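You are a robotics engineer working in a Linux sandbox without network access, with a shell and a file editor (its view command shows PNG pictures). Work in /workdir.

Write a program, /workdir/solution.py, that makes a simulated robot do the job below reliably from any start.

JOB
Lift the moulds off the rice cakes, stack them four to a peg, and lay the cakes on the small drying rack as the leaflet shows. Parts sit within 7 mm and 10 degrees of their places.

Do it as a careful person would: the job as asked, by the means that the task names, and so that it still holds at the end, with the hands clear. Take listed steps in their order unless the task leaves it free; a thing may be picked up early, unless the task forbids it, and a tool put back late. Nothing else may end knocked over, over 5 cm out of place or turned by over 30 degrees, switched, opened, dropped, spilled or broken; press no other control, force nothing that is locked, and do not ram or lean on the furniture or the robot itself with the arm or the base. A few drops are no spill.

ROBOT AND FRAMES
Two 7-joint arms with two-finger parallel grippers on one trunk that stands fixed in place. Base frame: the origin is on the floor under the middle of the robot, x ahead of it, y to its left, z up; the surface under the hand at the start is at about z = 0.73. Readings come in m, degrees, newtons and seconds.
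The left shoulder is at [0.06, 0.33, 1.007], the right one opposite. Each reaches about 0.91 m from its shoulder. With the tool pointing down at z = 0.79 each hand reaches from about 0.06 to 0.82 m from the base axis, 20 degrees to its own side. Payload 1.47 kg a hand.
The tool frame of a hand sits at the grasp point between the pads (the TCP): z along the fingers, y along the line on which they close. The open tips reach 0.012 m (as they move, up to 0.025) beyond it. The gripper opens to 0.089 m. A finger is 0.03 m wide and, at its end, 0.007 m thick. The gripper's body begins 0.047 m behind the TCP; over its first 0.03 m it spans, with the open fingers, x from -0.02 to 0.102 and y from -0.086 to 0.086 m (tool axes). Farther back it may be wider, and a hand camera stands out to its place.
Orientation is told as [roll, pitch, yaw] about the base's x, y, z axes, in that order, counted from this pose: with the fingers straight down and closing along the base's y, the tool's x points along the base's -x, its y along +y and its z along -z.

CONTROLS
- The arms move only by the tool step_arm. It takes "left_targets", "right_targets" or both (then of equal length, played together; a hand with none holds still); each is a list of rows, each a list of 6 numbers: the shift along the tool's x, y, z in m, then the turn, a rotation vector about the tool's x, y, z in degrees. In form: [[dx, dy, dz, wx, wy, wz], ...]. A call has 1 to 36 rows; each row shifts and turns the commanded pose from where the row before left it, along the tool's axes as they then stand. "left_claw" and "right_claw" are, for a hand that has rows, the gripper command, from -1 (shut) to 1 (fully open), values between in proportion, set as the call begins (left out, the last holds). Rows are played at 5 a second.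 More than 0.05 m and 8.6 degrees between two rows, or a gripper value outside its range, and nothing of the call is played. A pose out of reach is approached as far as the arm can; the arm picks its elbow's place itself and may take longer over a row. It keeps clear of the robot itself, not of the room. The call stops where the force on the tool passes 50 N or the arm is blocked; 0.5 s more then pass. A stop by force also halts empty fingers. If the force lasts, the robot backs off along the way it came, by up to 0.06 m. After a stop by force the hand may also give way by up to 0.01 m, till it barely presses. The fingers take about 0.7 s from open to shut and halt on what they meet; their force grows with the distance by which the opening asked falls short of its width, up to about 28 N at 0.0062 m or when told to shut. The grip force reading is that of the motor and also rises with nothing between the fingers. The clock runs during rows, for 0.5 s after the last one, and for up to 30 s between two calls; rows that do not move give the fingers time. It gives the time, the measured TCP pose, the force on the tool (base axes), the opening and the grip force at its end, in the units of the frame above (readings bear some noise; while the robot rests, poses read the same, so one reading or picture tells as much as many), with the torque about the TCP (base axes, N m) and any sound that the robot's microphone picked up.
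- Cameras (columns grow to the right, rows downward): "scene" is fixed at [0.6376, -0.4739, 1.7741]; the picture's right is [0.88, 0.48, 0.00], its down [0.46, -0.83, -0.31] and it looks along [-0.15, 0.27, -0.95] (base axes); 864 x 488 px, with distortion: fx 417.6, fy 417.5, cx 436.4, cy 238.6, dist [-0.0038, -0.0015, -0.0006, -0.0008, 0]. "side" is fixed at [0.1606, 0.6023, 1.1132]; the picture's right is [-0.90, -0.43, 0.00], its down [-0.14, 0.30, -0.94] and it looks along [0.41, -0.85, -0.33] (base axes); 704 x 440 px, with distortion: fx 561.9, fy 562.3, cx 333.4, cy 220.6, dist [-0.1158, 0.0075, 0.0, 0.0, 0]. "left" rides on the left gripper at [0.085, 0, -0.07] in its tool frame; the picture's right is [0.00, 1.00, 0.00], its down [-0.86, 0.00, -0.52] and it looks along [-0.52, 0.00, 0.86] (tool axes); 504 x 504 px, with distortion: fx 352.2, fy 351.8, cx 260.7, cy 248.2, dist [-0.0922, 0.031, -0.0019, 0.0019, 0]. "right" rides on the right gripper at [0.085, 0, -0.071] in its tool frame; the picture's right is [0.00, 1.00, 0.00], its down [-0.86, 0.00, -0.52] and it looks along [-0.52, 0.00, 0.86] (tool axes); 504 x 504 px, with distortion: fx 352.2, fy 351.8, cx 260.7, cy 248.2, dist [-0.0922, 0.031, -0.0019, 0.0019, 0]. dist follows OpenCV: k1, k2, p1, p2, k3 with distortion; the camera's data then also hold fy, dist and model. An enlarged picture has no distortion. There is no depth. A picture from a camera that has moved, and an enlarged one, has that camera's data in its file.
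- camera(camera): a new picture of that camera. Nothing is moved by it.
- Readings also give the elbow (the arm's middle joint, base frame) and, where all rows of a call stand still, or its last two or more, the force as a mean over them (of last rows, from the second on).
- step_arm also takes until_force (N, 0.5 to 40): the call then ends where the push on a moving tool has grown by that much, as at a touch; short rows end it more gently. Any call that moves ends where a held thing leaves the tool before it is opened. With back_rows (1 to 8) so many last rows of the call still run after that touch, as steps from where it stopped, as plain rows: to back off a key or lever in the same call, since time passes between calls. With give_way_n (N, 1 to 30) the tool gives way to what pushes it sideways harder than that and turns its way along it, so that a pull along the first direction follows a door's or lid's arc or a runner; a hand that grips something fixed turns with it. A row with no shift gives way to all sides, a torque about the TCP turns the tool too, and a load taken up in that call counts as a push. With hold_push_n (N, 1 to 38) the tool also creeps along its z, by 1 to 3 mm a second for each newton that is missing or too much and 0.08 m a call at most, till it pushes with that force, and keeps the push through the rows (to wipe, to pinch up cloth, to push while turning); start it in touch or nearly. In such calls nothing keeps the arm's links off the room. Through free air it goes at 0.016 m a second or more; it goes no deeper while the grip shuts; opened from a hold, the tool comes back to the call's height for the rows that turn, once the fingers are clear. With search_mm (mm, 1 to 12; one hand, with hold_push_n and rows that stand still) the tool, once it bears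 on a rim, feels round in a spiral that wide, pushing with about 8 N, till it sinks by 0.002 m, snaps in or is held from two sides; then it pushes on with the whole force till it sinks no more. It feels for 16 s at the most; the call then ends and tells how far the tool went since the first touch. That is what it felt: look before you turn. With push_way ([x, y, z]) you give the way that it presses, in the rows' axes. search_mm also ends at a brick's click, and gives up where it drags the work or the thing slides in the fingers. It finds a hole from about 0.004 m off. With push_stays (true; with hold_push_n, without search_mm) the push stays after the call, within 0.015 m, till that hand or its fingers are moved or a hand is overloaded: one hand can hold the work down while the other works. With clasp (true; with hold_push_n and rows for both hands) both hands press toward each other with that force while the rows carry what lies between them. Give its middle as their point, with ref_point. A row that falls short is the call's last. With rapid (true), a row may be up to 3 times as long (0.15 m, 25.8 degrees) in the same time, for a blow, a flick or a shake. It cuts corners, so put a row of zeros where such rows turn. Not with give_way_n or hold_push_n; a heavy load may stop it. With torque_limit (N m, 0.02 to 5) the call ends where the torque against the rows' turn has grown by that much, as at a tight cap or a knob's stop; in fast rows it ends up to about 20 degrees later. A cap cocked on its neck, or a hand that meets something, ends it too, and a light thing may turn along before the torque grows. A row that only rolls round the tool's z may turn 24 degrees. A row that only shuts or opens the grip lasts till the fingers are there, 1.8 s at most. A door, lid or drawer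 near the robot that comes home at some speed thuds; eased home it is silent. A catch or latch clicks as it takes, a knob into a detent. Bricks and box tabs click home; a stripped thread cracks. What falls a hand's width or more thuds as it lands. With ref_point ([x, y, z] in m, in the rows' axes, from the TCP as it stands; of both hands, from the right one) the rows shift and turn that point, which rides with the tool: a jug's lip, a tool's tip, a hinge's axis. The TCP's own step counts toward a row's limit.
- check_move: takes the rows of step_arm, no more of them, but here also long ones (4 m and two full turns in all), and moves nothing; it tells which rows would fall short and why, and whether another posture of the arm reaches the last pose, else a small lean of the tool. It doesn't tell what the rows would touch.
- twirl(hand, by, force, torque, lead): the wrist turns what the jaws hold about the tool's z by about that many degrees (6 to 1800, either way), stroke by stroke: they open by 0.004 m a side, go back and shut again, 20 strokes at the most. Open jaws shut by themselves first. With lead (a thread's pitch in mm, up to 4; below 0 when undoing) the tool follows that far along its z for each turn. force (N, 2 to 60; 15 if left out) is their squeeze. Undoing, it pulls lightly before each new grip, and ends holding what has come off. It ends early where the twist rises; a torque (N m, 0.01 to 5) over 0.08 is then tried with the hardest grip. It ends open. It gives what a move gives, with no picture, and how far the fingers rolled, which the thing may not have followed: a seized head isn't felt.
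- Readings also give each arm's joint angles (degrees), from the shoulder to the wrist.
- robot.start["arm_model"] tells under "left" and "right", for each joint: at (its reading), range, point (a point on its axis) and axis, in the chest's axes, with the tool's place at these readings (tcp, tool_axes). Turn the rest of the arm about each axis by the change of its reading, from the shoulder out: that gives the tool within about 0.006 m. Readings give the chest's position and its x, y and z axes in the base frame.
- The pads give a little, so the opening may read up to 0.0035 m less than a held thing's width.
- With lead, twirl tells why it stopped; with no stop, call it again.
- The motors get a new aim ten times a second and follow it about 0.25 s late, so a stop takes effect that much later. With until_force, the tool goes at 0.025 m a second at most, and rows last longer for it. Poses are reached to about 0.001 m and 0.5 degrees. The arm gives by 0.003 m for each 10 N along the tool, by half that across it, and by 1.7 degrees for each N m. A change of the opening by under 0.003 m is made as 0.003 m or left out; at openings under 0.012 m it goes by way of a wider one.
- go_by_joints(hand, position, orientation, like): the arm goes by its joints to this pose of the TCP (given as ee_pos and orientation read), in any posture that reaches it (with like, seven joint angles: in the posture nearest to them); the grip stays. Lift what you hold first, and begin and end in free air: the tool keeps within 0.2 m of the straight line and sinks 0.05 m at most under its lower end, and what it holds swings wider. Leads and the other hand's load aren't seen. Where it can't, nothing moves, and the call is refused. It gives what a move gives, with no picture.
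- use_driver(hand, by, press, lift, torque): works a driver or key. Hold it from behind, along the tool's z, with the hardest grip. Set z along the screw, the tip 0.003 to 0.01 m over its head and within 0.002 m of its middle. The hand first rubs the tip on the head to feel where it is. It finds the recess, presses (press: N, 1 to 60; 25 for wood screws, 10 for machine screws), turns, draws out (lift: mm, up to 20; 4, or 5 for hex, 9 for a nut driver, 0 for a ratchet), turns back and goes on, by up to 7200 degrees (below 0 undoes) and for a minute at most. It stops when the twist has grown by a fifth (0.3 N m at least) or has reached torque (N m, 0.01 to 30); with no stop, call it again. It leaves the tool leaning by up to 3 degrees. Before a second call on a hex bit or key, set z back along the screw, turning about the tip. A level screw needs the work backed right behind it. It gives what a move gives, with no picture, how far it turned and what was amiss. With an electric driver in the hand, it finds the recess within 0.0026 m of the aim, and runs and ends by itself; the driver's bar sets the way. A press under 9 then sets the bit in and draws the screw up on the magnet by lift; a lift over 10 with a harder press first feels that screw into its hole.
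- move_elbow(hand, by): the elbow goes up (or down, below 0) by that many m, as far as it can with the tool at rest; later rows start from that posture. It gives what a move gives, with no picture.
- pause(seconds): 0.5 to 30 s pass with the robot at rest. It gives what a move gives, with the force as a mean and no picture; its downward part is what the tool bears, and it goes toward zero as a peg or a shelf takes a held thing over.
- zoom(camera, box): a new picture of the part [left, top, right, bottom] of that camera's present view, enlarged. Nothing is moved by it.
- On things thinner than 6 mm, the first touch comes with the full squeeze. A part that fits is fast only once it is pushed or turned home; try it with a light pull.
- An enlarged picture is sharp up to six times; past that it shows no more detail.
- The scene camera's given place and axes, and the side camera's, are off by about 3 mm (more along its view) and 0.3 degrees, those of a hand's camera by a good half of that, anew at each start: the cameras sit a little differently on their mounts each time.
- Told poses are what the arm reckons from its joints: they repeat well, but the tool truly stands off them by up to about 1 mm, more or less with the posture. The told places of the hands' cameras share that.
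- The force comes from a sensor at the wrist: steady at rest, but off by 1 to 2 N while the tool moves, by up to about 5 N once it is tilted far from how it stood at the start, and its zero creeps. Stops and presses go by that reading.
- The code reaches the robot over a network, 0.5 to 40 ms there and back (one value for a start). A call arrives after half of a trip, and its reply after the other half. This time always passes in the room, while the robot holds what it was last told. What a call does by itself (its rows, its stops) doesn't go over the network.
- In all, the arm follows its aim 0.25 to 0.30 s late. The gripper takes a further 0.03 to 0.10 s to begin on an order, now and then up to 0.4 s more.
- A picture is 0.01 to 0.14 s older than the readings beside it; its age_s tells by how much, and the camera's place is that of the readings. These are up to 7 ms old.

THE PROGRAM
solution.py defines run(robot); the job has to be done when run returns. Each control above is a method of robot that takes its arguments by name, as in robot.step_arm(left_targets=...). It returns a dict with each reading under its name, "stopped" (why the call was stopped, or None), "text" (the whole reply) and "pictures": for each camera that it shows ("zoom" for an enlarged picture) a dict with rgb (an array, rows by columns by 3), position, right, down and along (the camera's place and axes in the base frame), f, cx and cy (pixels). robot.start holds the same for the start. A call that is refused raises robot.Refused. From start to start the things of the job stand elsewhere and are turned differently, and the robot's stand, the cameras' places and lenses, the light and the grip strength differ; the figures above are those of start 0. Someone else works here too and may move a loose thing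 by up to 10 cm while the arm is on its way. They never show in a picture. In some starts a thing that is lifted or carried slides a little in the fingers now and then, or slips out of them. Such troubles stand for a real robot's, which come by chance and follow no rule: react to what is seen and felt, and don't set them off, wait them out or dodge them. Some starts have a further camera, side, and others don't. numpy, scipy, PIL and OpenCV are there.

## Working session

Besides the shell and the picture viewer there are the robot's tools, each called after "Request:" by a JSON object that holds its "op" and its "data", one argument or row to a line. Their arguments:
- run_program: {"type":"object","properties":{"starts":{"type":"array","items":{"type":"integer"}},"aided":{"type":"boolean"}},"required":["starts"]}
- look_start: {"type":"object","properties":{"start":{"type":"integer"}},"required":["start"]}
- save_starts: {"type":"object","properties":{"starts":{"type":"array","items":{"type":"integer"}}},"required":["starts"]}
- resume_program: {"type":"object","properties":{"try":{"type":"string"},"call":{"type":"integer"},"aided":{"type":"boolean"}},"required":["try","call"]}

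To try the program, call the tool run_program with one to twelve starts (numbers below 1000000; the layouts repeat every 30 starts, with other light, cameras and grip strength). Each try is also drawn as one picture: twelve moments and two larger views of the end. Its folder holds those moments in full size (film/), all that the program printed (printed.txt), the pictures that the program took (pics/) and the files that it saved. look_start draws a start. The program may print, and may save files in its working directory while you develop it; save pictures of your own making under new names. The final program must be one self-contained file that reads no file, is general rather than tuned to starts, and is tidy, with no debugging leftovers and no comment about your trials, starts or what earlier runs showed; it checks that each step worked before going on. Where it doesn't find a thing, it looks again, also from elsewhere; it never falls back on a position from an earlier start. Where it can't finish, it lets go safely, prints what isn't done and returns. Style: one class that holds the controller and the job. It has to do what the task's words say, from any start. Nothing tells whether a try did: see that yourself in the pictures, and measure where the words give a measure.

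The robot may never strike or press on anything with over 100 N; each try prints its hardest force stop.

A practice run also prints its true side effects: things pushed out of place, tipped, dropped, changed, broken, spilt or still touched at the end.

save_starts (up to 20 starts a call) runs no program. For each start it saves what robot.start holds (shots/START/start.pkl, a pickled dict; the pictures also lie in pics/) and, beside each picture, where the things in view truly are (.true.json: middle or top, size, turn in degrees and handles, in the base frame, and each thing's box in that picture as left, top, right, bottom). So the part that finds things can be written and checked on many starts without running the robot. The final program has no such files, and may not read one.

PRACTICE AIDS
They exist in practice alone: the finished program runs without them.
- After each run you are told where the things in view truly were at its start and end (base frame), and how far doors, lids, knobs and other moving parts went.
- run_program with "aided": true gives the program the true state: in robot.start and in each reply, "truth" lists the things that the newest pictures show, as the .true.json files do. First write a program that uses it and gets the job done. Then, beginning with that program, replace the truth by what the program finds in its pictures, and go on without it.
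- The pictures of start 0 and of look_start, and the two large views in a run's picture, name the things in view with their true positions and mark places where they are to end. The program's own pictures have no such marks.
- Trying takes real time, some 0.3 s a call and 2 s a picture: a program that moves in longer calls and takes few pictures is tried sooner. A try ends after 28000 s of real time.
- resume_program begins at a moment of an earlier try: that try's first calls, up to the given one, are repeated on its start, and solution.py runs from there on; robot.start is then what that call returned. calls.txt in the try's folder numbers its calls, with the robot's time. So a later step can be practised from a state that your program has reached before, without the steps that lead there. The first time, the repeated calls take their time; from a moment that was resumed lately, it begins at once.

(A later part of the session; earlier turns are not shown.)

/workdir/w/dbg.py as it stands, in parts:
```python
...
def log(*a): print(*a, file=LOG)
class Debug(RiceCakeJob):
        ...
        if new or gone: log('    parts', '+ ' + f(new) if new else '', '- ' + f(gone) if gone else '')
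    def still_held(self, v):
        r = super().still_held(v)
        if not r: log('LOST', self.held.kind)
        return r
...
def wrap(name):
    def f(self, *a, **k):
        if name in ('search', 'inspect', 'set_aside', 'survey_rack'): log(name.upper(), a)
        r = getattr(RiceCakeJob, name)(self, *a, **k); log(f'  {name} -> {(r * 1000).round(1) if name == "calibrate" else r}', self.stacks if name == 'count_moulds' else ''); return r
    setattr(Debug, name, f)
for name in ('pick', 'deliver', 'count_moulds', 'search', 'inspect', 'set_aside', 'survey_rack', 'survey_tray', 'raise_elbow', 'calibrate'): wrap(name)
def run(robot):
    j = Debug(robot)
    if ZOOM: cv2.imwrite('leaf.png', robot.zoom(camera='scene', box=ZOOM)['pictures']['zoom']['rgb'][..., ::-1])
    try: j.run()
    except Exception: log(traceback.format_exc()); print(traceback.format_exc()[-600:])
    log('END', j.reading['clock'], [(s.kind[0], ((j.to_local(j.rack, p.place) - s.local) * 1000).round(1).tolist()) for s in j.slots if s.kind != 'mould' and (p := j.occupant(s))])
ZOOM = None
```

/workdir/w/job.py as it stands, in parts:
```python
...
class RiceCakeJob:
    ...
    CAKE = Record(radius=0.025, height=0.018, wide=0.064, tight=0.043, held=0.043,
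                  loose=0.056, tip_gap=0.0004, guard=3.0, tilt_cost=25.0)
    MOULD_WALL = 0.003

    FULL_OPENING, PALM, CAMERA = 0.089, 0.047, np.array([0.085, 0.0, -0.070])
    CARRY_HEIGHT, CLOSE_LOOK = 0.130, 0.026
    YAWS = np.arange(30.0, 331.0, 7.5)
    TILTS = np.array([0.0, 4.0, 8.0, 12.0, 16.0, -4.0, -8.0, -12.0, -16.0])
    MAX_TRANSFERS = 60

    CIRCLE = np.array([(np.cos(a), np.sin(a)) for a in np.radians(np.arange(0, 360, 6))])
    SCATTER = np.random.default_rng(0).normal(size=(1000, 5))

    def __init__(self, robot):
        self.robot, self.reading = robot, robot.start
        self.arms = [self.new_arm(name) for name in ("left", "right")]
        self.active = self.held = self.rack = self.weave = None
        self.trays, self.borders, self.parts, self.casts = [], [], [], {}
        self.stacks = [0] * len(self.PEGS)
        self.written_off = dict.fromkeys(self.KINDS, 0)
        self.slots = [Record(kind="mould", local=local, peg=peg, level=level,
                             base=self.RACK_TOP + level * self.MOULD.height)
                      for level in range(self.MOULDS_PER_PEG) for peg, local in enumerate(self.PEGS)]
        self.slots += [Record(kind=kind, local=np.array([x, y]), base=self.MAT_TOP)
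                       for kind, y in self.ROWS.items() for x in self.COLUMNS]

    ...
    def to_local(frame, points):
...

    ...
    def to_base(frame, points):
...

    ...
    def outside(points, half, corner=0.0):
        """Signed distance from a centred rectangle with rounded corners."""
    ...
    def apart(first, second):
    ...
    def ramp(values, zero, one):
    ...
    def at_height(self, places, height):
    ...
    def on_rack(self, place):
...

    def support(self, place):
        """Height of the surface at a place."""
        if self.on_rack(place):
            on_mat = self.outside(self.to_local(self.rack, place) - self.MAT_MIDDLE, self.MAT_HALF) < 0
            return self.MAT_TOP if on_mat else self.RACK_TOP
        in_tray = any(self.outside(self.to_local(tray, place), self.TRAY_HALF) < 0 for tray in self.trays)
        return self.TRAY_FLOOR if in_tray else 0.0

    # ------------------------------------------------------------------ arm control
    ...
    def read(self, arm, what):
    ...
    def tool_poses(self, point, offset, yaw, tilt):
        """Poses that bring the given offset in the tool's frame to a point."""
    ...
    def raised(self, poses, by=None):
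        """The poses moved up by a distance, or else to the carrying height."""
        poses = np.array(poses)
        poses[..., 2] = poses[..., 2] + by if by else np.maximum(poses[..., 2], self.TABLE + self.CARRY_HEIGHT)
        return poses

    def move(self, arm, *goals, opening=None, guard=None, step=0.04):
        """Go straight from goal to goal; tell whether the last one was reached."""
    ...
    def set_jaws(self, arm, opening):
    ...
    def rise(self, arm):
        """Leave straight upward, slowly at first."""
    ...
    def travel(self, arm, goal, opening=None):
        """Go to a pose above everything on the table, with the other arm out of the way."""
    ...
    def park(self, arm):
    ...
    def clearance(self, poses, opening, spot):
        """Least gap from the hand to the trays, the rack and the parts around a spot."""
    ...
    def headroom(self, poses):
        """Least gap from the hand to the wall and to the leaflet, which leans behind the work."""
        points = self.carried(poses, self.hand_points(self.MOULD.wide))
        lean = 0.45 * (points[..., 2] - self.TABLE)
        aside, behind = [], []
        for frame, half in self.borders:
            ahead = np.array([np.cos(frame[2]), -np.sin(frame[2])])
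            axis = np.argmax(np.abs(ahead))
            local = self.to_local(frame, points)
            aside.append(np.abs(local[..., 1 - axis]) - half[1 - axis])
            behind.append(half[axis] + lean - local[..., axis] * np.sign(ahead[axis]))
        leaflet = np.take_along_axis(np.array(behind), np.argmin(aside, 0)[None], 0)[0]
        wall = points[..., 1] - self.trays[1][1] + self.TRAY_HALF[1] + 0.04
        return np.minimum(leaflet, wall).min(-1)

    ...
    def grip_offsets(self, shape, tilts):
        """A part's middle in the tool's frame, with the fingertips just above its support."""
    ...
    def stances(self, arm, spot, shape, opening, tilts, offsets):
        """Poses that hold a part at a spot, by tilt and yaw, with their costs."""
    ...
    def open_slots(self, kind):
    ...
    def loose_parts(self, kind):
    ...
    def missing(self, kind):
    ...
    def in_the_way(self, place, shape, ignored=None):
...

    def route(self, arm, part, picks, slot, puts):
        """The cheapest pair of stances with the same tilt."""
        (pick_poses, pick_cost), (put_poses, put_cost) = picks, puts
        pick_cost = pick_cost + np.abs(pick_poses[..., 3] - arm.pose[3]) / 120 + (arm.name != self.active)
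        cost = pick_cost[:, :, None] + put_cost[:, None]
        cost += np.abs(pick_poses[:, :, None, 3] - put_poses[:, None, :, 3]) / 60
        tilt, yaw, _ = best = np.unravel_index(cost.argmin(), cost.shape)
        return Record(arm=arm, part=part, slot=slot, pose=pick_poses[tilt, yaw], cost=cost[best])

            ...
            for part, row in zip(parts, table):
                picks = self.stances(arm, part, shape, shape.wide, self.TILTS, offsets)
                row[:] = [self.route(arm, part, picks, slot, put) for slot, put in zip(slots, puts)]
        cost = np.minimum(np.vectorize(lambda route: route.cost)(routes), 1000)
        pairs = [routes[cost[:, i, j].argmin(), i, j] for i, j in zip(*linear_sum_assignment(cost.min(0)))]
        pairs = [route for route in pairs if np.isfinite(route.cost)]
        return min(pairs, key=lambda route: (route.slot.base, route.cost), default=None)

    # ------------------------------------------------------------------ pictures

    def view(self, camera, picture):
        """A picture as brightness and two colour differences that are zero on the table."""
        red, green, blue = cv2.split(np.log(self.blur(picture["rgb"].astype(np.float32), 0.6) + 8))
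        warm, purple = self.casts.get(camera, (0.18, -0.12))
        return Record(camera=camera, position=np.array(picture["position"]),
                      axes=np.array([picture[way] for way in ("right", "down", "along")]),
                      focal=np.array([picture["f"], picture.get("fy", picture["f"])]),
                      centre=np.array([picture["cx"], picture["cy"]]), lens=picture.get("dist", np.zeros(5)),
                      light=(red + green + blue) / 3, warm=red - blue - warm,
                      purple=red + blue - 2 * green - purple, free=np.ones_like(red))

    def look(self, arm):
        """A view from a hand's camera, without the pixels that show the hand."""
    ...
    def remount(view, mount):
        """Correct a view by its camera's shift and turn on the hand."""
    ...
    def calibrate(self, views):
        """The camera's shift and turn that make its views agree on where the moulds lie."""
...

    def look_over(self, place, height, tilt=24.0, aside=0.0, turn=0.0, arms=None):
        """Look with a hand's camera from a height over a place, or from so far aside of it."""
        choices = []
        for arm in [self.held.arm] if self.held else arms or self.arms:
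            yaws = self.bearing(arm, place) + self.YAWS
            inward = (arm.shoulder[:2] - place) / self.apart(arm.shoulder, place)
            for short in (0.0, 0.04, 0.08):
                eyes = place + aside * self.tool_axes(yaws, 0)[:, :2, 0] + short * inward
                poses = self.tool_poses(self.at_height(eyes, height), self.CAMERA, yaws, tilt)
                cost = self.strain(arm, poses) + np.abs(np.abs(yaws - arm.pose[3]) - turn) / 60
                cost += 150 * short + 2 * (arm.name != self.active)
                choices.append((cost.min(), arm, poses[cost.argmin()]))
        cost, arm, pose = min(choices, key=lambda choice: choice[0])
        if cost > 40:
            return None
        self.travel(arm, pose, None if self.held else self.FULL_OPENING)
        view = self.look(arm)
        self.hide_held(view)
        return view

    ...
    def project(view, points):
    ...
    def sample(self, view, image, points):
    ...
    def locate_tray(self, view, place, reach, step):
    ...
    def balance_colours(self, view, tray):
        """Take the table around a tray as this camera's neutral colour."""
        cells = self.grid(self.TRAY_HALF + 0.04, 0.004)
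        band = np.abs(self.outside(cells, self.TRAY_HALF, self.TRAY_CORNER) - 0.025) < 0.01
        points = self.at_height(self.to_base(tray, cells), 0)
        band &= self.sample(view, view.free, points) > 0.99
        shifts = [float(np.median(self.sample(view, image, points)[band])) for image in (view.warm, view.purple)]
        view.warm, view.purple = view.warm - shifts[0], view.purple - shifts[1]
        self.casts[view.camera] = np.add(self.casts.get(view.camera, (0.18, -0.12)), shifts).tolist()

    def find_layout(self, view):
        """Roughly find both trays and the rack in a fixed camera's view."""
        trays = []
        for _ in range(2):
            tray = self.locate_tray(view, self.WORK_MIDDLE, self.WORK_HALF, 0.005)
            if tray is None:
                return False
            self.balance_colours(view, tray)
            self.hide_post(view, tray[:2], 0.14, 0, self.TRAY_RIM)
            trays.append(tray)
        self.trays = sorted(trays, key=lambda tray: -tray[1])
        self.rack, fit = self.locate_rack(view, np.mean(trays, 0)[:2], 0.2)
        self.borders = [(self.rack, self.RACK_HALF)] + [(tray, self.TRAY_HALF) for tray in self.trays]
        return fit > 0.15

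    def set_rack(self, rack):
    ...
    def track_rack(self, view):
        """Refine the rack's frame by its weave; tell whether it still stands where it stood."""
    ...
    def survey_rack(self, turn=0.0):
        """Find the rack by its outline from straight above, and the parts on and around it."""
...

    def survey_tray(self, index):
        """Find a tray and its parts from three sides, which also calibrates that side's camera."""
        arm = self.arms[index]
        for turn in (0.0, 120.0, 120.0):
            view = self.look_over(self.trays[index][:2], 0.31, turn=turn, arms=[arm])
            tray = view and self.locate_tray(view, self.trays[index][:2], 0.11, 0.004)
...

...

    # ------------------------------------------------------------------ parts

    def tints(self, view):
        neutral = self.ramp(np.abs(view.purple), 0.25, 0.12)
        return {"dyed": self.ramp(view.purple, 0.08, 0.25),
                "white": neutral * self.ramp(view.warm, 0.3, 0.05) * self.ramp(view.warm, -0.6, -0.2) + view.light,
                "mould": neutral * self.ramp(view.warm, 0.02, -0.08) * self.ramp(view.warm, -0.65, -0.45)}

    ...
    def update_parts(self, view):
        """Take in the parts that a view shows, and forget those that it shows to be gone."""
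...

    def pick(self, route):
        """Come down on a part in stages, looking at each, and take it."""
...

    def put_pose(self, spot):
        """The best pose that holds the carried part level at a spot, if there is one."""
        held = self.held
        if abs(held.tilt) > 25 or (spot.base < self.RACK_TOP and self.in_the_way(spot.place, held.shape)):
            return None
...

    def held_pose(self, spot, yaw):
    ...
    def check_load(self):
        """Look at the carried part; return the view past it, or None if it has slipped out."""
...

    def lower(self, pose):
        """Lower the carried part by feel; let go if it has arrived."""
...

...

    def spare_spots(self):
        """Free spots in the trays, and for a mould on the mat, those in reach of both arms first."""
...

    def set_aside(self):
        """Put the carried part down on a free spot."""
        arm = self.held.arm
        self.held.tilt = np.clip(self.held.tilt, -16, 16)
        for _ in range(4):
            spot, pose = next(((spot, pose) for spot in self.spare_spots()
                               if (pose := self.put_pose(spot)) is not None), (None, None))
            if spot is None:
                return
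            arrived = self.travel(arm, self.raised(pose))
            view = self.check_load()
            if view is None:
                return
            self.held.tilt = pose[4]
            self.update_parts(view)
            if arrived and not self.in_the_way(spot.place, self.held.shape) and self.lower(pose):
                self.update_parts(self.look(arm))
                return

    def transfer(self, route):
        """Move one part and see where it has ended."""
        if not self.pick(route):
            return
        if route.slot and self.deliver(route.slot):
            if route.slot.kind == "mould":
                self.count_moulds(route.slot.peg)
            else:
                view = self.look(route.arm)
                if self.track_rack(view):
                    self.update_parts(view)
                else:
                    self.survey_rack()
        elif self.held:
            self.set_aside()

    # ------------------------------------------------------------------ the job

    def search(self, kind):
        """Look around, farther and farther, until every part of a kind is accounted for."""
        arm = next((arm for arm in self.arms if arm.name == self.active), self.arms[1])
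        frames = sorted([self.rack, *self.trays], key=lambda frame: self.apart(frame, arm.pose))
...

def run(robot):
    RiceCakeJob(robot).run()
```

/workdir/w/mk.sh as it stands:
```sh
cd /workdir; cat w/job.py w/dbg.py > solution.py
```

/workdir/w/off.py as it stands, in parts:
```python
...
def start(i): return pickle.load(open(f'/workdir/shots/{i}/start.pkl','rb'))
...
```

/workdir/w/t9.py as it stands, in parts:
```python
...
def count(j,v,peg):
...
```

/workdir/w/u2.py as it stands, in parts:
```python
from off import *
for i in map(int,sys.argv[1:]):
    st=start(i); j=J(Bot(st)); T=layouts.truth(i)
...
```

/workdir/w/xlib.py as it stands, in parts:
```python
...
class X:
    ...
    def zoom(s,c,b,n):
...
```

```bash
cd /workdir && cp w/job.py w/job_v1.py && python3 - <<'E'
import re
s=open('w/job.py').read()
def rep(a,b,n=1):
    global s
    assert s.count(a)==n,(s.count(a),a)
    s=s.replace(a,b)
def between(a,b,new):
    global s
    i=s.index(a); k=s.index(b,i)
    s=s[:i]+new+s[k:]
rep("""    MAX_TRANSFERS = 60
""","""    MAX_TRANSFERS, MAX_CLEARINGS, MAX_FAILED_PICKS = 60, 6, 5
""")
rep("""    CIRCLE = np.array(""","""    TABLE_CAST = (0.18, -0.12)
    CIRCLE = np.array(""")
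rep("self.casts.get(camera, (0.18, -0.12))","self.casts.get(camera, self.TABLE_CAST)")
rep("self.casts.get(view.camera, (0.18, -0.12))","self.casts.get(view.camera, self.TABLE_CAST)")
rep("""        self.active = self.held = self.rack = self.weave = None
        self.trays, self.borders, self.parts, self.casts = [], [], [], {}
""","""        self.active = self.held = self.rack = self.weave = self.wall = None
        self.trays, self.borders, self.parts, self.casts = [], [], [], {}
        self.failed_picks, self.clearings = [], 0
""")
rep("""        in_tray = any(self.outside(self.to_local(tray, place), self.TRAY_HALF) < 0 for tray in self.trays)
        return self.TRAY_FLOOR if in_tray else 0.0
""","""        return self.TRAY_FLOOR if any(self.in_tray(tray, place) for tray in self.trays) else 0.0
""")
rep("""    def support(self, place):""","""    def in_tray(self, tray, place):
        return self.outside(self.to_local(tray, place), self.TRAY_HALF) < 0

    def support(self, place):""")
rep("""        wall = points[..., 1] - self.trays[1][1] + self.TRAY_HALF[1] + 0.04
        return np.minimum(leaflet, wall).min(-1)""","""        return np.minimum(leaflet, points[..., 1] - self.wall).min(-1)""")
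rep("""        return fit > 0.15
""","""        self.wall = self.trays[1][1] - self.TRAY_HALF[1] - 0.04
        return fit > 0.15
""")
between("    def route(self, arm, part, picks","    # ------------------------------------------------------------------ pictures",'''    def pick_stances(self, arm, part):
        """Stances that take a part, preferring those near the arm's pose that have not failed before."""
        offsets = self.grip_offsets(part.shape, self.TILTS)
        poses, cost = self.stances(arm, part, part.shape, part.shape.wide, self.TILTS, offsets)
        failures = [pose for pose in self.failed_picks if self.apart(pose, part.place) < 0.02]
        for pose in failures:
            cost += 8 * (np.abs((poses[..., 3] - pose[3] + 90) % 180 - 90) < 20)
        moulds = [other for other in self.in_the_way(part.place, part.shape, part) if other.kind == "mould"]
        if len(failures) >= self.MAX_FAILED_PICKS or (moulds and part.kind != "mould"):
            cost += np.inf
        return poses, cost + np.abs(poses[..., 3] - arm.pose[3]) / 120 + (arm.name != self.active)

    def route(self, arm, part, picks, slot, puts):
        """The cheapest pair of stances with the same tilt."""
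        (pick_poses, pick_cost), (put_poses, put_cost) = picks, puts
        cost = pick_cost[:, :, None] + put_cost[:, None]
        cost += np.abs(pick_poses[:, :, None, 3] - put_poses[:, None, :, 3]) / 60
        if slot and self.blocked(self.spot(slot), part.shape, part):
            cost += np.inf
        tilt, yaw, _ = best = np.unravel_index(cost.argmin(), cost.shape)
        return Record(arm=arm, part=part, slot=slot, pose=pick_poses[tilt, yaw], cost=cost[best])

    def plan(self, kind):
        """Pair the loose parts of a kind with its open slots; return the transfer to do first."""
        shape, parts, slots = self.shape(kind), self.loose_parts(kind), self.open_slots(kind)
        offsets = self.grip_offsets(shape, self.TILTS)
        routes = np.empty((len(self.arms), len(parts), len(slots)), object)
        for arm, table in zip(self.arms, routes):
            puts = [self.stances(arm, self.spot(slot), shape, shape.loose, self.TILTS, offsets) for slot in slots]
            for part, row in zip(parts, table):
                picks = self.pick_stances(arm, part)
                row[:] = [self.route(arm, part, picks, slot, put) for slot, put in zip(slots, puts)]
        cost = np.minimum(np.vectorize(lambda route: route.cost)(routes), 1000)
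        pairs = [routes[cost[:, i, j].argmin(), i, j] for i, j in zip(*linear_sum_assignment(cost.min(0)))]
        return min((route for route in pairs if np.isfinite(route.cost)), default=None,
                   key=lambda route: (route.slot.base, not self.on_rack(route.part.place), route.cost))

    def plan_clearing(self, kind):
        """A transfer to a free spot, for a part that is in the way or cannot go straight to its slot."""
        wanted = self.loose_parts(kind) + [self.spot(slot) for slot in self.open_slots(kind)]
        routes = []
        for part in (part for other in self.KINDS for part in self.loose_parts(other)):
            gap = min(self.apart(part.place, spot.place) for spot in wanted if spot is not part)
            if gap < 0.07 or part.kind == kind:
                for arm in self.arms:
                    picks = self.pick_stances(arm, part)
                    routes.append(self.route(arm, part, picks, None, picks))
                    routes[-1].cost += 1000 * min(gap, 0.07)
        self.clearings += 1
        return min((route for route in routes if np.isfinite(route.cost) and self.clearings <= self.MAX_CLEARINGS),
                   default=None, key=lambda route: route.cost)

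''')
rep("""    def pick_stances(self""","""    def blocked(self, spot, shape, ignored=None):
        return spot.base <= self.RACK_TOP and self.in_the_way(spot.place, shape, ignored)

    def pick_stances(self""")
rep("""(spot.base < self.RACK_TOP and self.in_the_way(spot.place, held.shape))""","self.blocked(spot, held.shape)")
between("    def survey_tray(self, index):","    # ------------------------------------------------------------------ parts",'''    def rack_stayed(self):
        """Find the rack anew; tell whether it stands where it was thought to."""
        before = self.to_base(self.rack, self.PEGS)
        self.survey_rack()
        return self.apart(before, self.to_base(self.rack, self.PEGS)).max() < 0.01

    def survey_tray(self, index, arm=None):
        """Find a tray and its parts; with a given arm, from three sides to calibrate its camera."""
        for turn in (0.0, 120.0, 120.0):
            view = self.look_over(self.trays[index][:2], 0.31, turn=turn, only=arm)
            tray = view and self.locate_tray(view, self.trays[index][:2], 0.11, 0.004)
            if tray is not None:
                break
        else:
            return False
        if self.apart(tray, self.trays[index]) > 0.015:
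            self.parts = [part for part in self.parts if not self.in_tray(self.trays[index], part.place)]
        self.trays[index] = tray
        self.balance_colours(view, tray)
        views = [view]
        if arm:
            views += filter(None, [self.look_over(tray[:2], 0.20, 0.0, 0.07, turn, arm) for turn in (80.0, 170.0)])
            correction = self.calibrate(views)
            arm.mount += correction
            for other in views:
                self.remount(other, correction)
        exact = self.locate_tray(view, tray[:2], 0.012, 0.001)
        self.trays[index] = tray if exact is None else exact
        for other in views:
            self.update_parts(other)
        return True

    def survey(self, place):
        """Look afresh at the rack or tray under a place, or else at the table there."""
        trays = [index for index, tray in enumerate(self.trays) if self.in_tray(tray, place)]
        if self.on_rack(place):
            self.survey_rack()
        elif trays:
            self.survey_tray(trays[0])
        else:
            self.scan(place)

    def scan(self, place):
        if view := self.look_over(place, 0.31):
            self.update_parts(view)

    def stack_in(self, view, peg):
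        """The number of moulds on a peg, by the height of the grey band they make, seen from aside."""
        place = self.to_base(self.rack, self.PEGS[peg])
        way = view.position[:2] - place
        front = place + self.MOULD.radius * self.CIRCLE[np.argsort(self.CIRCLE @ way)[-7:]]
        step = 0.0005
        heights = np.arange(self.RACK_TOP - 0.008, self.PEG_TOP + 0.012, step)[:, None]
        points = self.at_height(front[:, None] + 0 * heights, heights)
        grey = self.ramp(np.median(self.sample(view, view.warm, points), 0), 0.38, 0.22).sum() * step
        slope = (np.linalg.norm(way) - self.MOULD.radius) / (view.position[2] - self.TABLE - 0.05)
        return max((grey - self.MOULD_WALL / slope) / self.MOULD.height, 0)

    def count_moulds(self, peg):
        """Confirm the count on a peg; if it seems to differ, settle it from more sides."""
        counts = []
        for turn in (0.0, 90.0, 150.0):
            view = self.look_over(self.to_base(self.rack, self.PEGS[peg]), 0.205, 0.0, 0.14, turn)
            if view and (self.track_rack(view) or self.rack_stayed()):
                counts.append(self.stack_in(view, peg))
                self.update_parts(view)
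                if abs(counts[-1] - self.stacks[peg]) < 0.4:
                    return
        if counts:
            self.stacks[peg] = round(np.median(counts))

''')
rep("turn=0.0, arms=None):","turn=0.0, only=None):")
rep("for arm in [self.held.arm] if self.held else arms or self.arms:","for arm in [self.held.arm] if self.held else [only] if only else self.arms:")
rep("""                "mould": neutral * self.ramp(view.warm, 0.02, -0.08) * self.ramp(view.warm, -0.65, -0.45)}""",
"""                "mould": neutral * self.ramp(view.warm, 0.02, -0.08) * self.ramp(view.warm, -0.65, -0.45) * dull}""")
rep("""        neutral = self.ramp(np.abs(view.purple), 0.25, 0.12)
""","""        neutral, dull = self.ramp(np.abs(view.purple), 0.25, 0.12), self.ramp(view.light, 5.45, 5.25)
""")
between("    def pick(self, route):","    def put_pose",'''    def approach(self, route):
        """Come down on a part in stages, looking at each; tell whether the fingers are around it."""
        arm, part, pose = route.arm, route.part, route.pose
        offset = self.grip_offsets(part.shape, pose[4])
        self.travel(arm, self.raised(pose), part.shape.wide)
        part.doubt = np.inf
        for lift, step in ((self.CLOSE_LOOK, 0.012), (0.0, 0.004)):
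            self.update_parts(self.look(arm))
            pose = self.tool_poses(self.at_height(part.place, part.base + part.shape.height / 2), offset, *pose[3:])
            if not (any(other is part for other in self.loose_parts(part.kind))
                    and self.apart(pose, arm.pose) < 0.015
                    and self.clearance(pose, part.shape.wide, part) > -0.001):
                return False
            if self.descend(arm, self.raised(pose, lift), self.CAKE.guard, step) > 0.004:
                return False
        return True

    def descend(self, arm, pose, guard, step):
        """Go straight down to a pose, stopping at a touch; return the height that is left."""
        self.move(arm, np.r_[pose[:2], arm.pose[2], pose[3:]], pose, guard=guard, step=step)
        return arm.pose[2] - pose[2]

    def pick(self, route):
        """Take a part and lift it; tell whether it has come along."""
        arm, part = route.arm, route.part
        if not self.approach(route):
            return False
        self.set_jaws(arm, part.shape.tight)
        self.parts = [other for other in self.parts if other is not part]
        self.held = Record(arm=arm, kind=part.kind, shape=part.shape, tilt=route.pose[4],
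                           offset=self.grip_offsets(part.shape, route.pose[4]))
        self.rise(arm)
        return self.check_load() is not None

''')
rep("poses[..., 2] + by if by else np.maximum(poses[..., 2], self.TABLE + self.CARRY_HEIGHT)",
    "np.maximum(poses[..., 2], self.TABLE + self.CARRY_HEIGHT) if by is None else poses[..., 2] + by")
between("    def lower(self, pose):","    def spare_spots",'''    def lower(self, pose, slack=0.012):
        """Lower the carried part by feel, and let go if it has arrived."""
        arm, shape = self.held.arm, self.held.shape
        if self.descend(arm, pose, shape.guard, 0.004) > slack:
            return False
        self.set_jaws(arm, shape.loose)
        self.held = None
        self.rise(arm)
        return True

    def deliver(self, slot):
        """Bring the carried part to its slot, following the rack if it has been moved."""
        arm, wary = self.held.arm, True
        for _ in range(8):
            pose = self.put_pose(self.spot(slot))
            if pose is None:
                return False
            arrived = self.travel(arm, self.raised(pose))
            view = self.check_load()
            if view is None:
                return False
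            if not arrived:
                continue
            if not self.track_rack(view) and wary:
                wary = not self.rack_stayed()
                continue
            self.update_parts(view)
            pose = self.held_pose(self.spot(slot), pose[3])
            if self.put_pose(self.spot(slot)) is None or abs(pose[4] - arm.pose[4]) > 4:
                continue
            if slot.kind == "mould":
                pose[2] = max(pose[2] - 0.001, self.TABLE + self.PEG_TOP - self.PALM + 0.0015)
            else:
                self.descend(arm, self.raised(pose, self.CLOSE_LOOK), self.CAKE.guard, 0.012)
                view = self.check_load()
                if view is None:
                    return False
                if not self.track_rack(view) and wary:
                    wary = False
                    continue
            if self.lower(pose):
                return True
        return False

''')
between("    def set_aside(self):","def run(robot):",'''    def set_aside(self):
        """Put the carried part down on a free spot, or at worst on whatever is under it."""
        arm = self.held.arm
        self.held.tilt = np.clip(self.held.tilt, -16, 16)
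        for _ in range(4):
            spot, pose = next(((spot, pose) for spot in self.spare_spots()
                               if (pose := self.put_pose(spot)) is not None), (None, None))
            if spot is None:
                break
            arrived = self.travel(arm, self.raised(pose))
            view = self.check_load()
            if view is None:
                return
            self.held.tilt = pose[4]
            self.update_parts(view)
            if arrived and not self.blocked(spot, self.held.shape) and self.lower(pose):
                break
        if self.held:
            self.lower(self.held_pose(Record(place=arm.pose[:2], base=0.0), arm.pose[3]), np.inf)
        self.update_parts(self.look(arm))

    def transfer(self, route):
        """Move one part and see where it has ended."""
        if not self.pick(route):
            self.failed_picks.append(route.pose)
            self.survey(route.part.place)
        elif route.slot and self.deliver(route.slot):
            if route.slot.kind == "mould":
                self.stacks[route.slot.peg] += 1
                self.count_moulds(route.slot.peg)
            elif self.track_rack(view := self.look(route.arm)):
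                self.update_parts(view)
            else:
                self.survey_rack()
        elif self.held:
            self.set_aside()

    # ------------------------------------------------------------------ the job

    def search(self, kind):
        """Look around, farther and farther, until every part of a kind is accounted for."""
        hand = next((arm for arm in self.arms if arm.name == self.active), self.arms[1]).pose[:2]
        middles = sorted((frame[:2] for frame in (self.rack, *self.trays)), key=lambda place: self.apart(place, hand))
        steps = [(self.scan, hand)] + [(self.survey, place) for place in middles]
        steps += [(self.count_moulds, peg) for peg in range(len(self.PEGS)) if kind == "mould"]
        steps += [(self.scan, place + way) for way in ((-0.17, 0), (0.15, 0), (0, 0.17), (0, -0.1)) for place in middles]
        for step, target in steps:
            if self.missing(kind):
                step(target)

    def inspect(self):
        """Measure everything on the rack afresh."""
        for peg in range(len(self.PEGS)):
            self.count_moulds(peg)
        self.parts = [part for part in self.parts if not self.on_rack(part.place)]
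        for turn in (0.0, 120.0):
            self.survey_rack(turn)
            if not any(map(self.missing, self.KINDS)):
                return

    def prepare(self):
        """Find the trays, the rack and the parts; failing that, try again with the arms moved aside."""
        cameras = [camera for camera in ("scene", "side") if camera in self.robot.start["pictures"]]
        for aside in (None, 0.25, -0.05):
            for arm in self.arms if aside else []:
                place = arm.shoulder[:2] + (0.33, aside * np.sign(arm.shoulder[1]) * (arm.name == "left" or aside < 0))
                self.move(arm, self.raised(arm.pose), np.r_[self.at_height(place, 0.28), arm.pose[3], 0])
            for camera in cameras:
                if (self.find_layout(self.view(camera, self.robot.camera(camera=camera)["pictures"][camera]))
                        and all(self.survey_tray(*side) for side in enumerate(self.arms)) and self.survey_rack()):
                    return True
        return False

    def next_route(self):
        """The next transfer in the leaflet's order, after a search for parts that are missing."""
        for kind in self.KINDS:
            if self.missing(kind) > self.written_off[kind]:
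                self.search(kind)
                self.written_off[kind] = self.missing(kind)
            if self.open_slots(kind) and self.loose_parts(kind):
                if route := self.plan(kind) or self.plan_clearing(kind):
                    return route
        return None

    def work(self):
        inspected = False
        for _ in range(self.MAX_TRANSFERS):
            route = self.next_route()
            if route:
                self.transfer(route)
            elif inspected:
                return
            else:
                self.inspect()
            inspected = not route

    def finish(self):
        if self.held:
            self.set_aside()
        for arm in self.arms:
            if arm.name == self.active:
                self.park(arm)

    def run(self):
        for stage in (lambda: self.prepare() and self.work(), self.finish):
            try:
                stage()
            except self.robot.Refused as refusal:
                print(f"The robot refused a call: {refusal}")
        undone = [f"{len(self.open_slots(kind))} {kind}" for kind in self.KINDS if self.open_slots(kind)]
        print("Not in place: " + ", ".join(undone) if undone else "All moulds are stacked and all cakes laid out.")


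''')
between("        for aside in (None, 0.25, -0.05):","            for camera in cameras:",'''        for places in ((), ((0.42, 0.50), (0.30, -0.50)), ((0.36, 0.25), (0.36, -0.25))):
            for arm, place in zip(self.arms, np.array(places)):
                self.move(arm, np.r_[self.at_height(place, 0.28), arm.pose[3], 0])
''')
open('w/job.py','w').write(s)

d=open('w/dbg.py').read()
d=d.replace("if name in ('search', 'inspect', 'set_aside', 'survey_rack'): log(name.upper(), a)","if name in ('search', 'inspect', 'set_aside', 'survey_rack', 'plan_clearing', 'survey'): log(name.upper(), a)")
d=d.replace("""log(f'  {name} -> {(r * 1000).round(1) if name == "calibrate" else r}'""","""log(f'  {name} -> {(r * 1000).round(1) if name == "calibrate" else bool(r) if name == "plan_clearing" else r}'""")
d=d.replace("'raise_elbow', 'calibrate'): wrap","'raise_elbow', 'calibrate', 'stack_in', 'plan_clearing', 'survey', 'approach'): wrap")
d=d.replace("ZOOM = None","ZOOM = None")
open('w/dbg.py','w').write(d)
E
sh w/mk.sh; python3 -c "import solution"; rm -f log.txt; cat w/u1.py; awk 'length>120' w/job.py
```

```text
from off import *
import collections
class P(J):
    def move(s,arm,*g,**k):
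        for q in g:
            path=arm.pose+np.linspace(0,1,15)[:,None]*(q-arm.pose); s.minhead=min(s.minhead,s.headroom(path).min()); arm.pose=q
        return True
    def raise_elbow(s,a): pass
    def look(s,a): return Record()
    def hide_held(s,v): pass
for i in range(30):
    st=start(i); j=P(Bot(st)); T=layouts.truth(i); t0=time.time(); j.minhead=1
    ok=j.find_layout(j.view('scene',st['pictures']['scene'])); e=((j.rack[:2]-T['rack'][:2])*1000).round(),round((np.degrees(j.rack[2]-T['rack'][2])+180)%360-180)
    j.rack=T['rack']; j.trays=true_trays(T); j.borders=[(j.rack,j.RACK_HALF)]+[(t,j.TRAY_HALF) for t in j.trays]
    j.parts=[Record(kind=k,shape=j.shape(k),place=p,base=.003,doubt=1) for k,p in T['cakes']+[('mould',p) for p in T['rings']]]
    lo=[j.look_over(j.trays[k][:2],.31,arms=[j.arms[k]]) is not None for k in(0,1)]+[j.look_over(j.rack[:2],.4) is not None]; out=[]
    while True:
        r=next(filter(None,map(j.plan,j.KINDS)),None)
        if not r: break
        j.travel(r.arm,j.raised(r.pose)); j.parts=[p for p in j.parts if p is not r.part]
        j.held=Record(arm=r.arm,kind=r.part.kind,shape=r.part.shape,offset=j.grip_offsets(r.part.shape,r.pose[4]),tilt=r.pose[4])
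        q=j.put_pose(j.spot(r.slot)); j.travel(r.arm,j.raised(q)); j.held=None
        out.append(f"{r.arm.name[0].upper() if r.arm.name=='left' else ''}{r.part.kind[0]}{r.pose[4]:.0f}" if r.pose[4] else r.part.kind[0] if r.arm.name=='right' else 'L'+r.part.kind[0])
        if r.cost>18: out[-1]+=f'({r.cost:.0f})'
        if r.part.kind=='mould':
            j.stacks[r.slot.peg]+=1
            if j.look_over(j.spot(r.slot).place,.205,0.,.14) is None: out[-1]+='!'
        else: r.part.place=j.spot(r.slot).place; r.part.base=.014; j.parts.append(r.part)
    print(i,all(lo),len(out),' '.join(out),f'head {j.minhead:.3f} {time.time()-t0:.0f}s',flush=True)
        steps += [(self.scan, place + way) for way in ((-0.17, 0), (0.15, 0), (0, 0.17), (0, -0.1)) for place in middles]
```

```bash
cd /workdir && python3 - <<'E'
s=open('w/job.py').read()
s=s.replace("""        steps += [(self.scan, place + way) for way in ((-0.17, 0), (0.15, 0), (0, 0.17), (0, -0.1)) for place in middles]
""","""        steps += [(self.scan, place + way)
                  for way in ((-0.17, 0), (0.15, 0), (0, 0.17), (0, -0.1)) for place in middles]
""")
open('w/job.py','w').write(s)
d=open('w/dbg.py').read()
d=d.replace("""    def still_held(self, v):""","""    def find_layout(self, v):
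        r = super().find_layout(v); log('  find_layout', r, self.rack, self.trays)
        if ZOOM and r and v.camera == 'scene':
            c = self.project(v, self.at_height(self.rack[:2] + (0.2, 0), 0.06))
            try: cv2.imwrite('leaf.png', self.robot.zoom(camera='scene', box=[int(c[0] - 70), max(int(c[1] - 55), 0), int(c[0] + 70), int(c[1] + 55)])['pictures']['zoom']['rgb'][..., ::-1])
            except Exception as e: log('zoom', e)
        return r
    def still_held(self, v):""")
d=d.replace("    if ZOOM: cv2.imwrite('leaf.png', robot.zoom(camera='scene', box=ZOOM)['pictures']['zoom']['rgb'][..., ::-1])\n","").replace("ZOOM = None","ZOOM = True")
open('w/dbg.py','w').write(d)
u=open('w/u1.py').read()
u=u.replace("arms=[j.arms[k]]","only=j.arms[k]").replace("r=next(filter(None,map(j.plan,j.KINDS)),None)","r=next(filter(None,(j.plan(k) for k in j.KINDS if j.open_slots(k))),None)").replace("for i in range(30):","for i in map(int,sys.argv[1:]):")
open('w/u1.py','w').write(u)
E
sh w/mk.sh; cd w && python3 u1.py 9 10 21; cat > /workdir/w/sum.sh <<'E'
# usage: sum.sh run-number
cd /workdir
for d in runs/$1_start*; do echo "== $d $(grep -c TRANSFER $d/log.txt) transfers; $(grep END $d/log.txt | cut -c1-12) $(cat $d/printed.txt | tail -2 | cut -c1-150)"; grep -n "LOST\|SEARCH\|SET_ASIDE\|PLAN_CLEARING\|SURVEY (\|-> False\|Traceback\|held thing\|blocked\|50 N" $d/log.txt | sed -e 's/mv \(.\) t=\([0-9.]*\).*\(held thing\|blocked\|50 N\).*/mv \1 \2 \3/' | cut -c1-90 | head -${2:-12}; done
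E
```

```text
9 True 20 m m m8 m8 m m4 m m8 b b b b p p p p4 w w w w head 0.004 8s
10 True 20 m m m m-4 m4 m4 m m4 b b b b p p p p w w w w head 0.017 7s
21 True 20 m4 Lm8 m m4 m m m m4 b b b Lb Lp Lp p p w w w Lw head 0.012 8s
```

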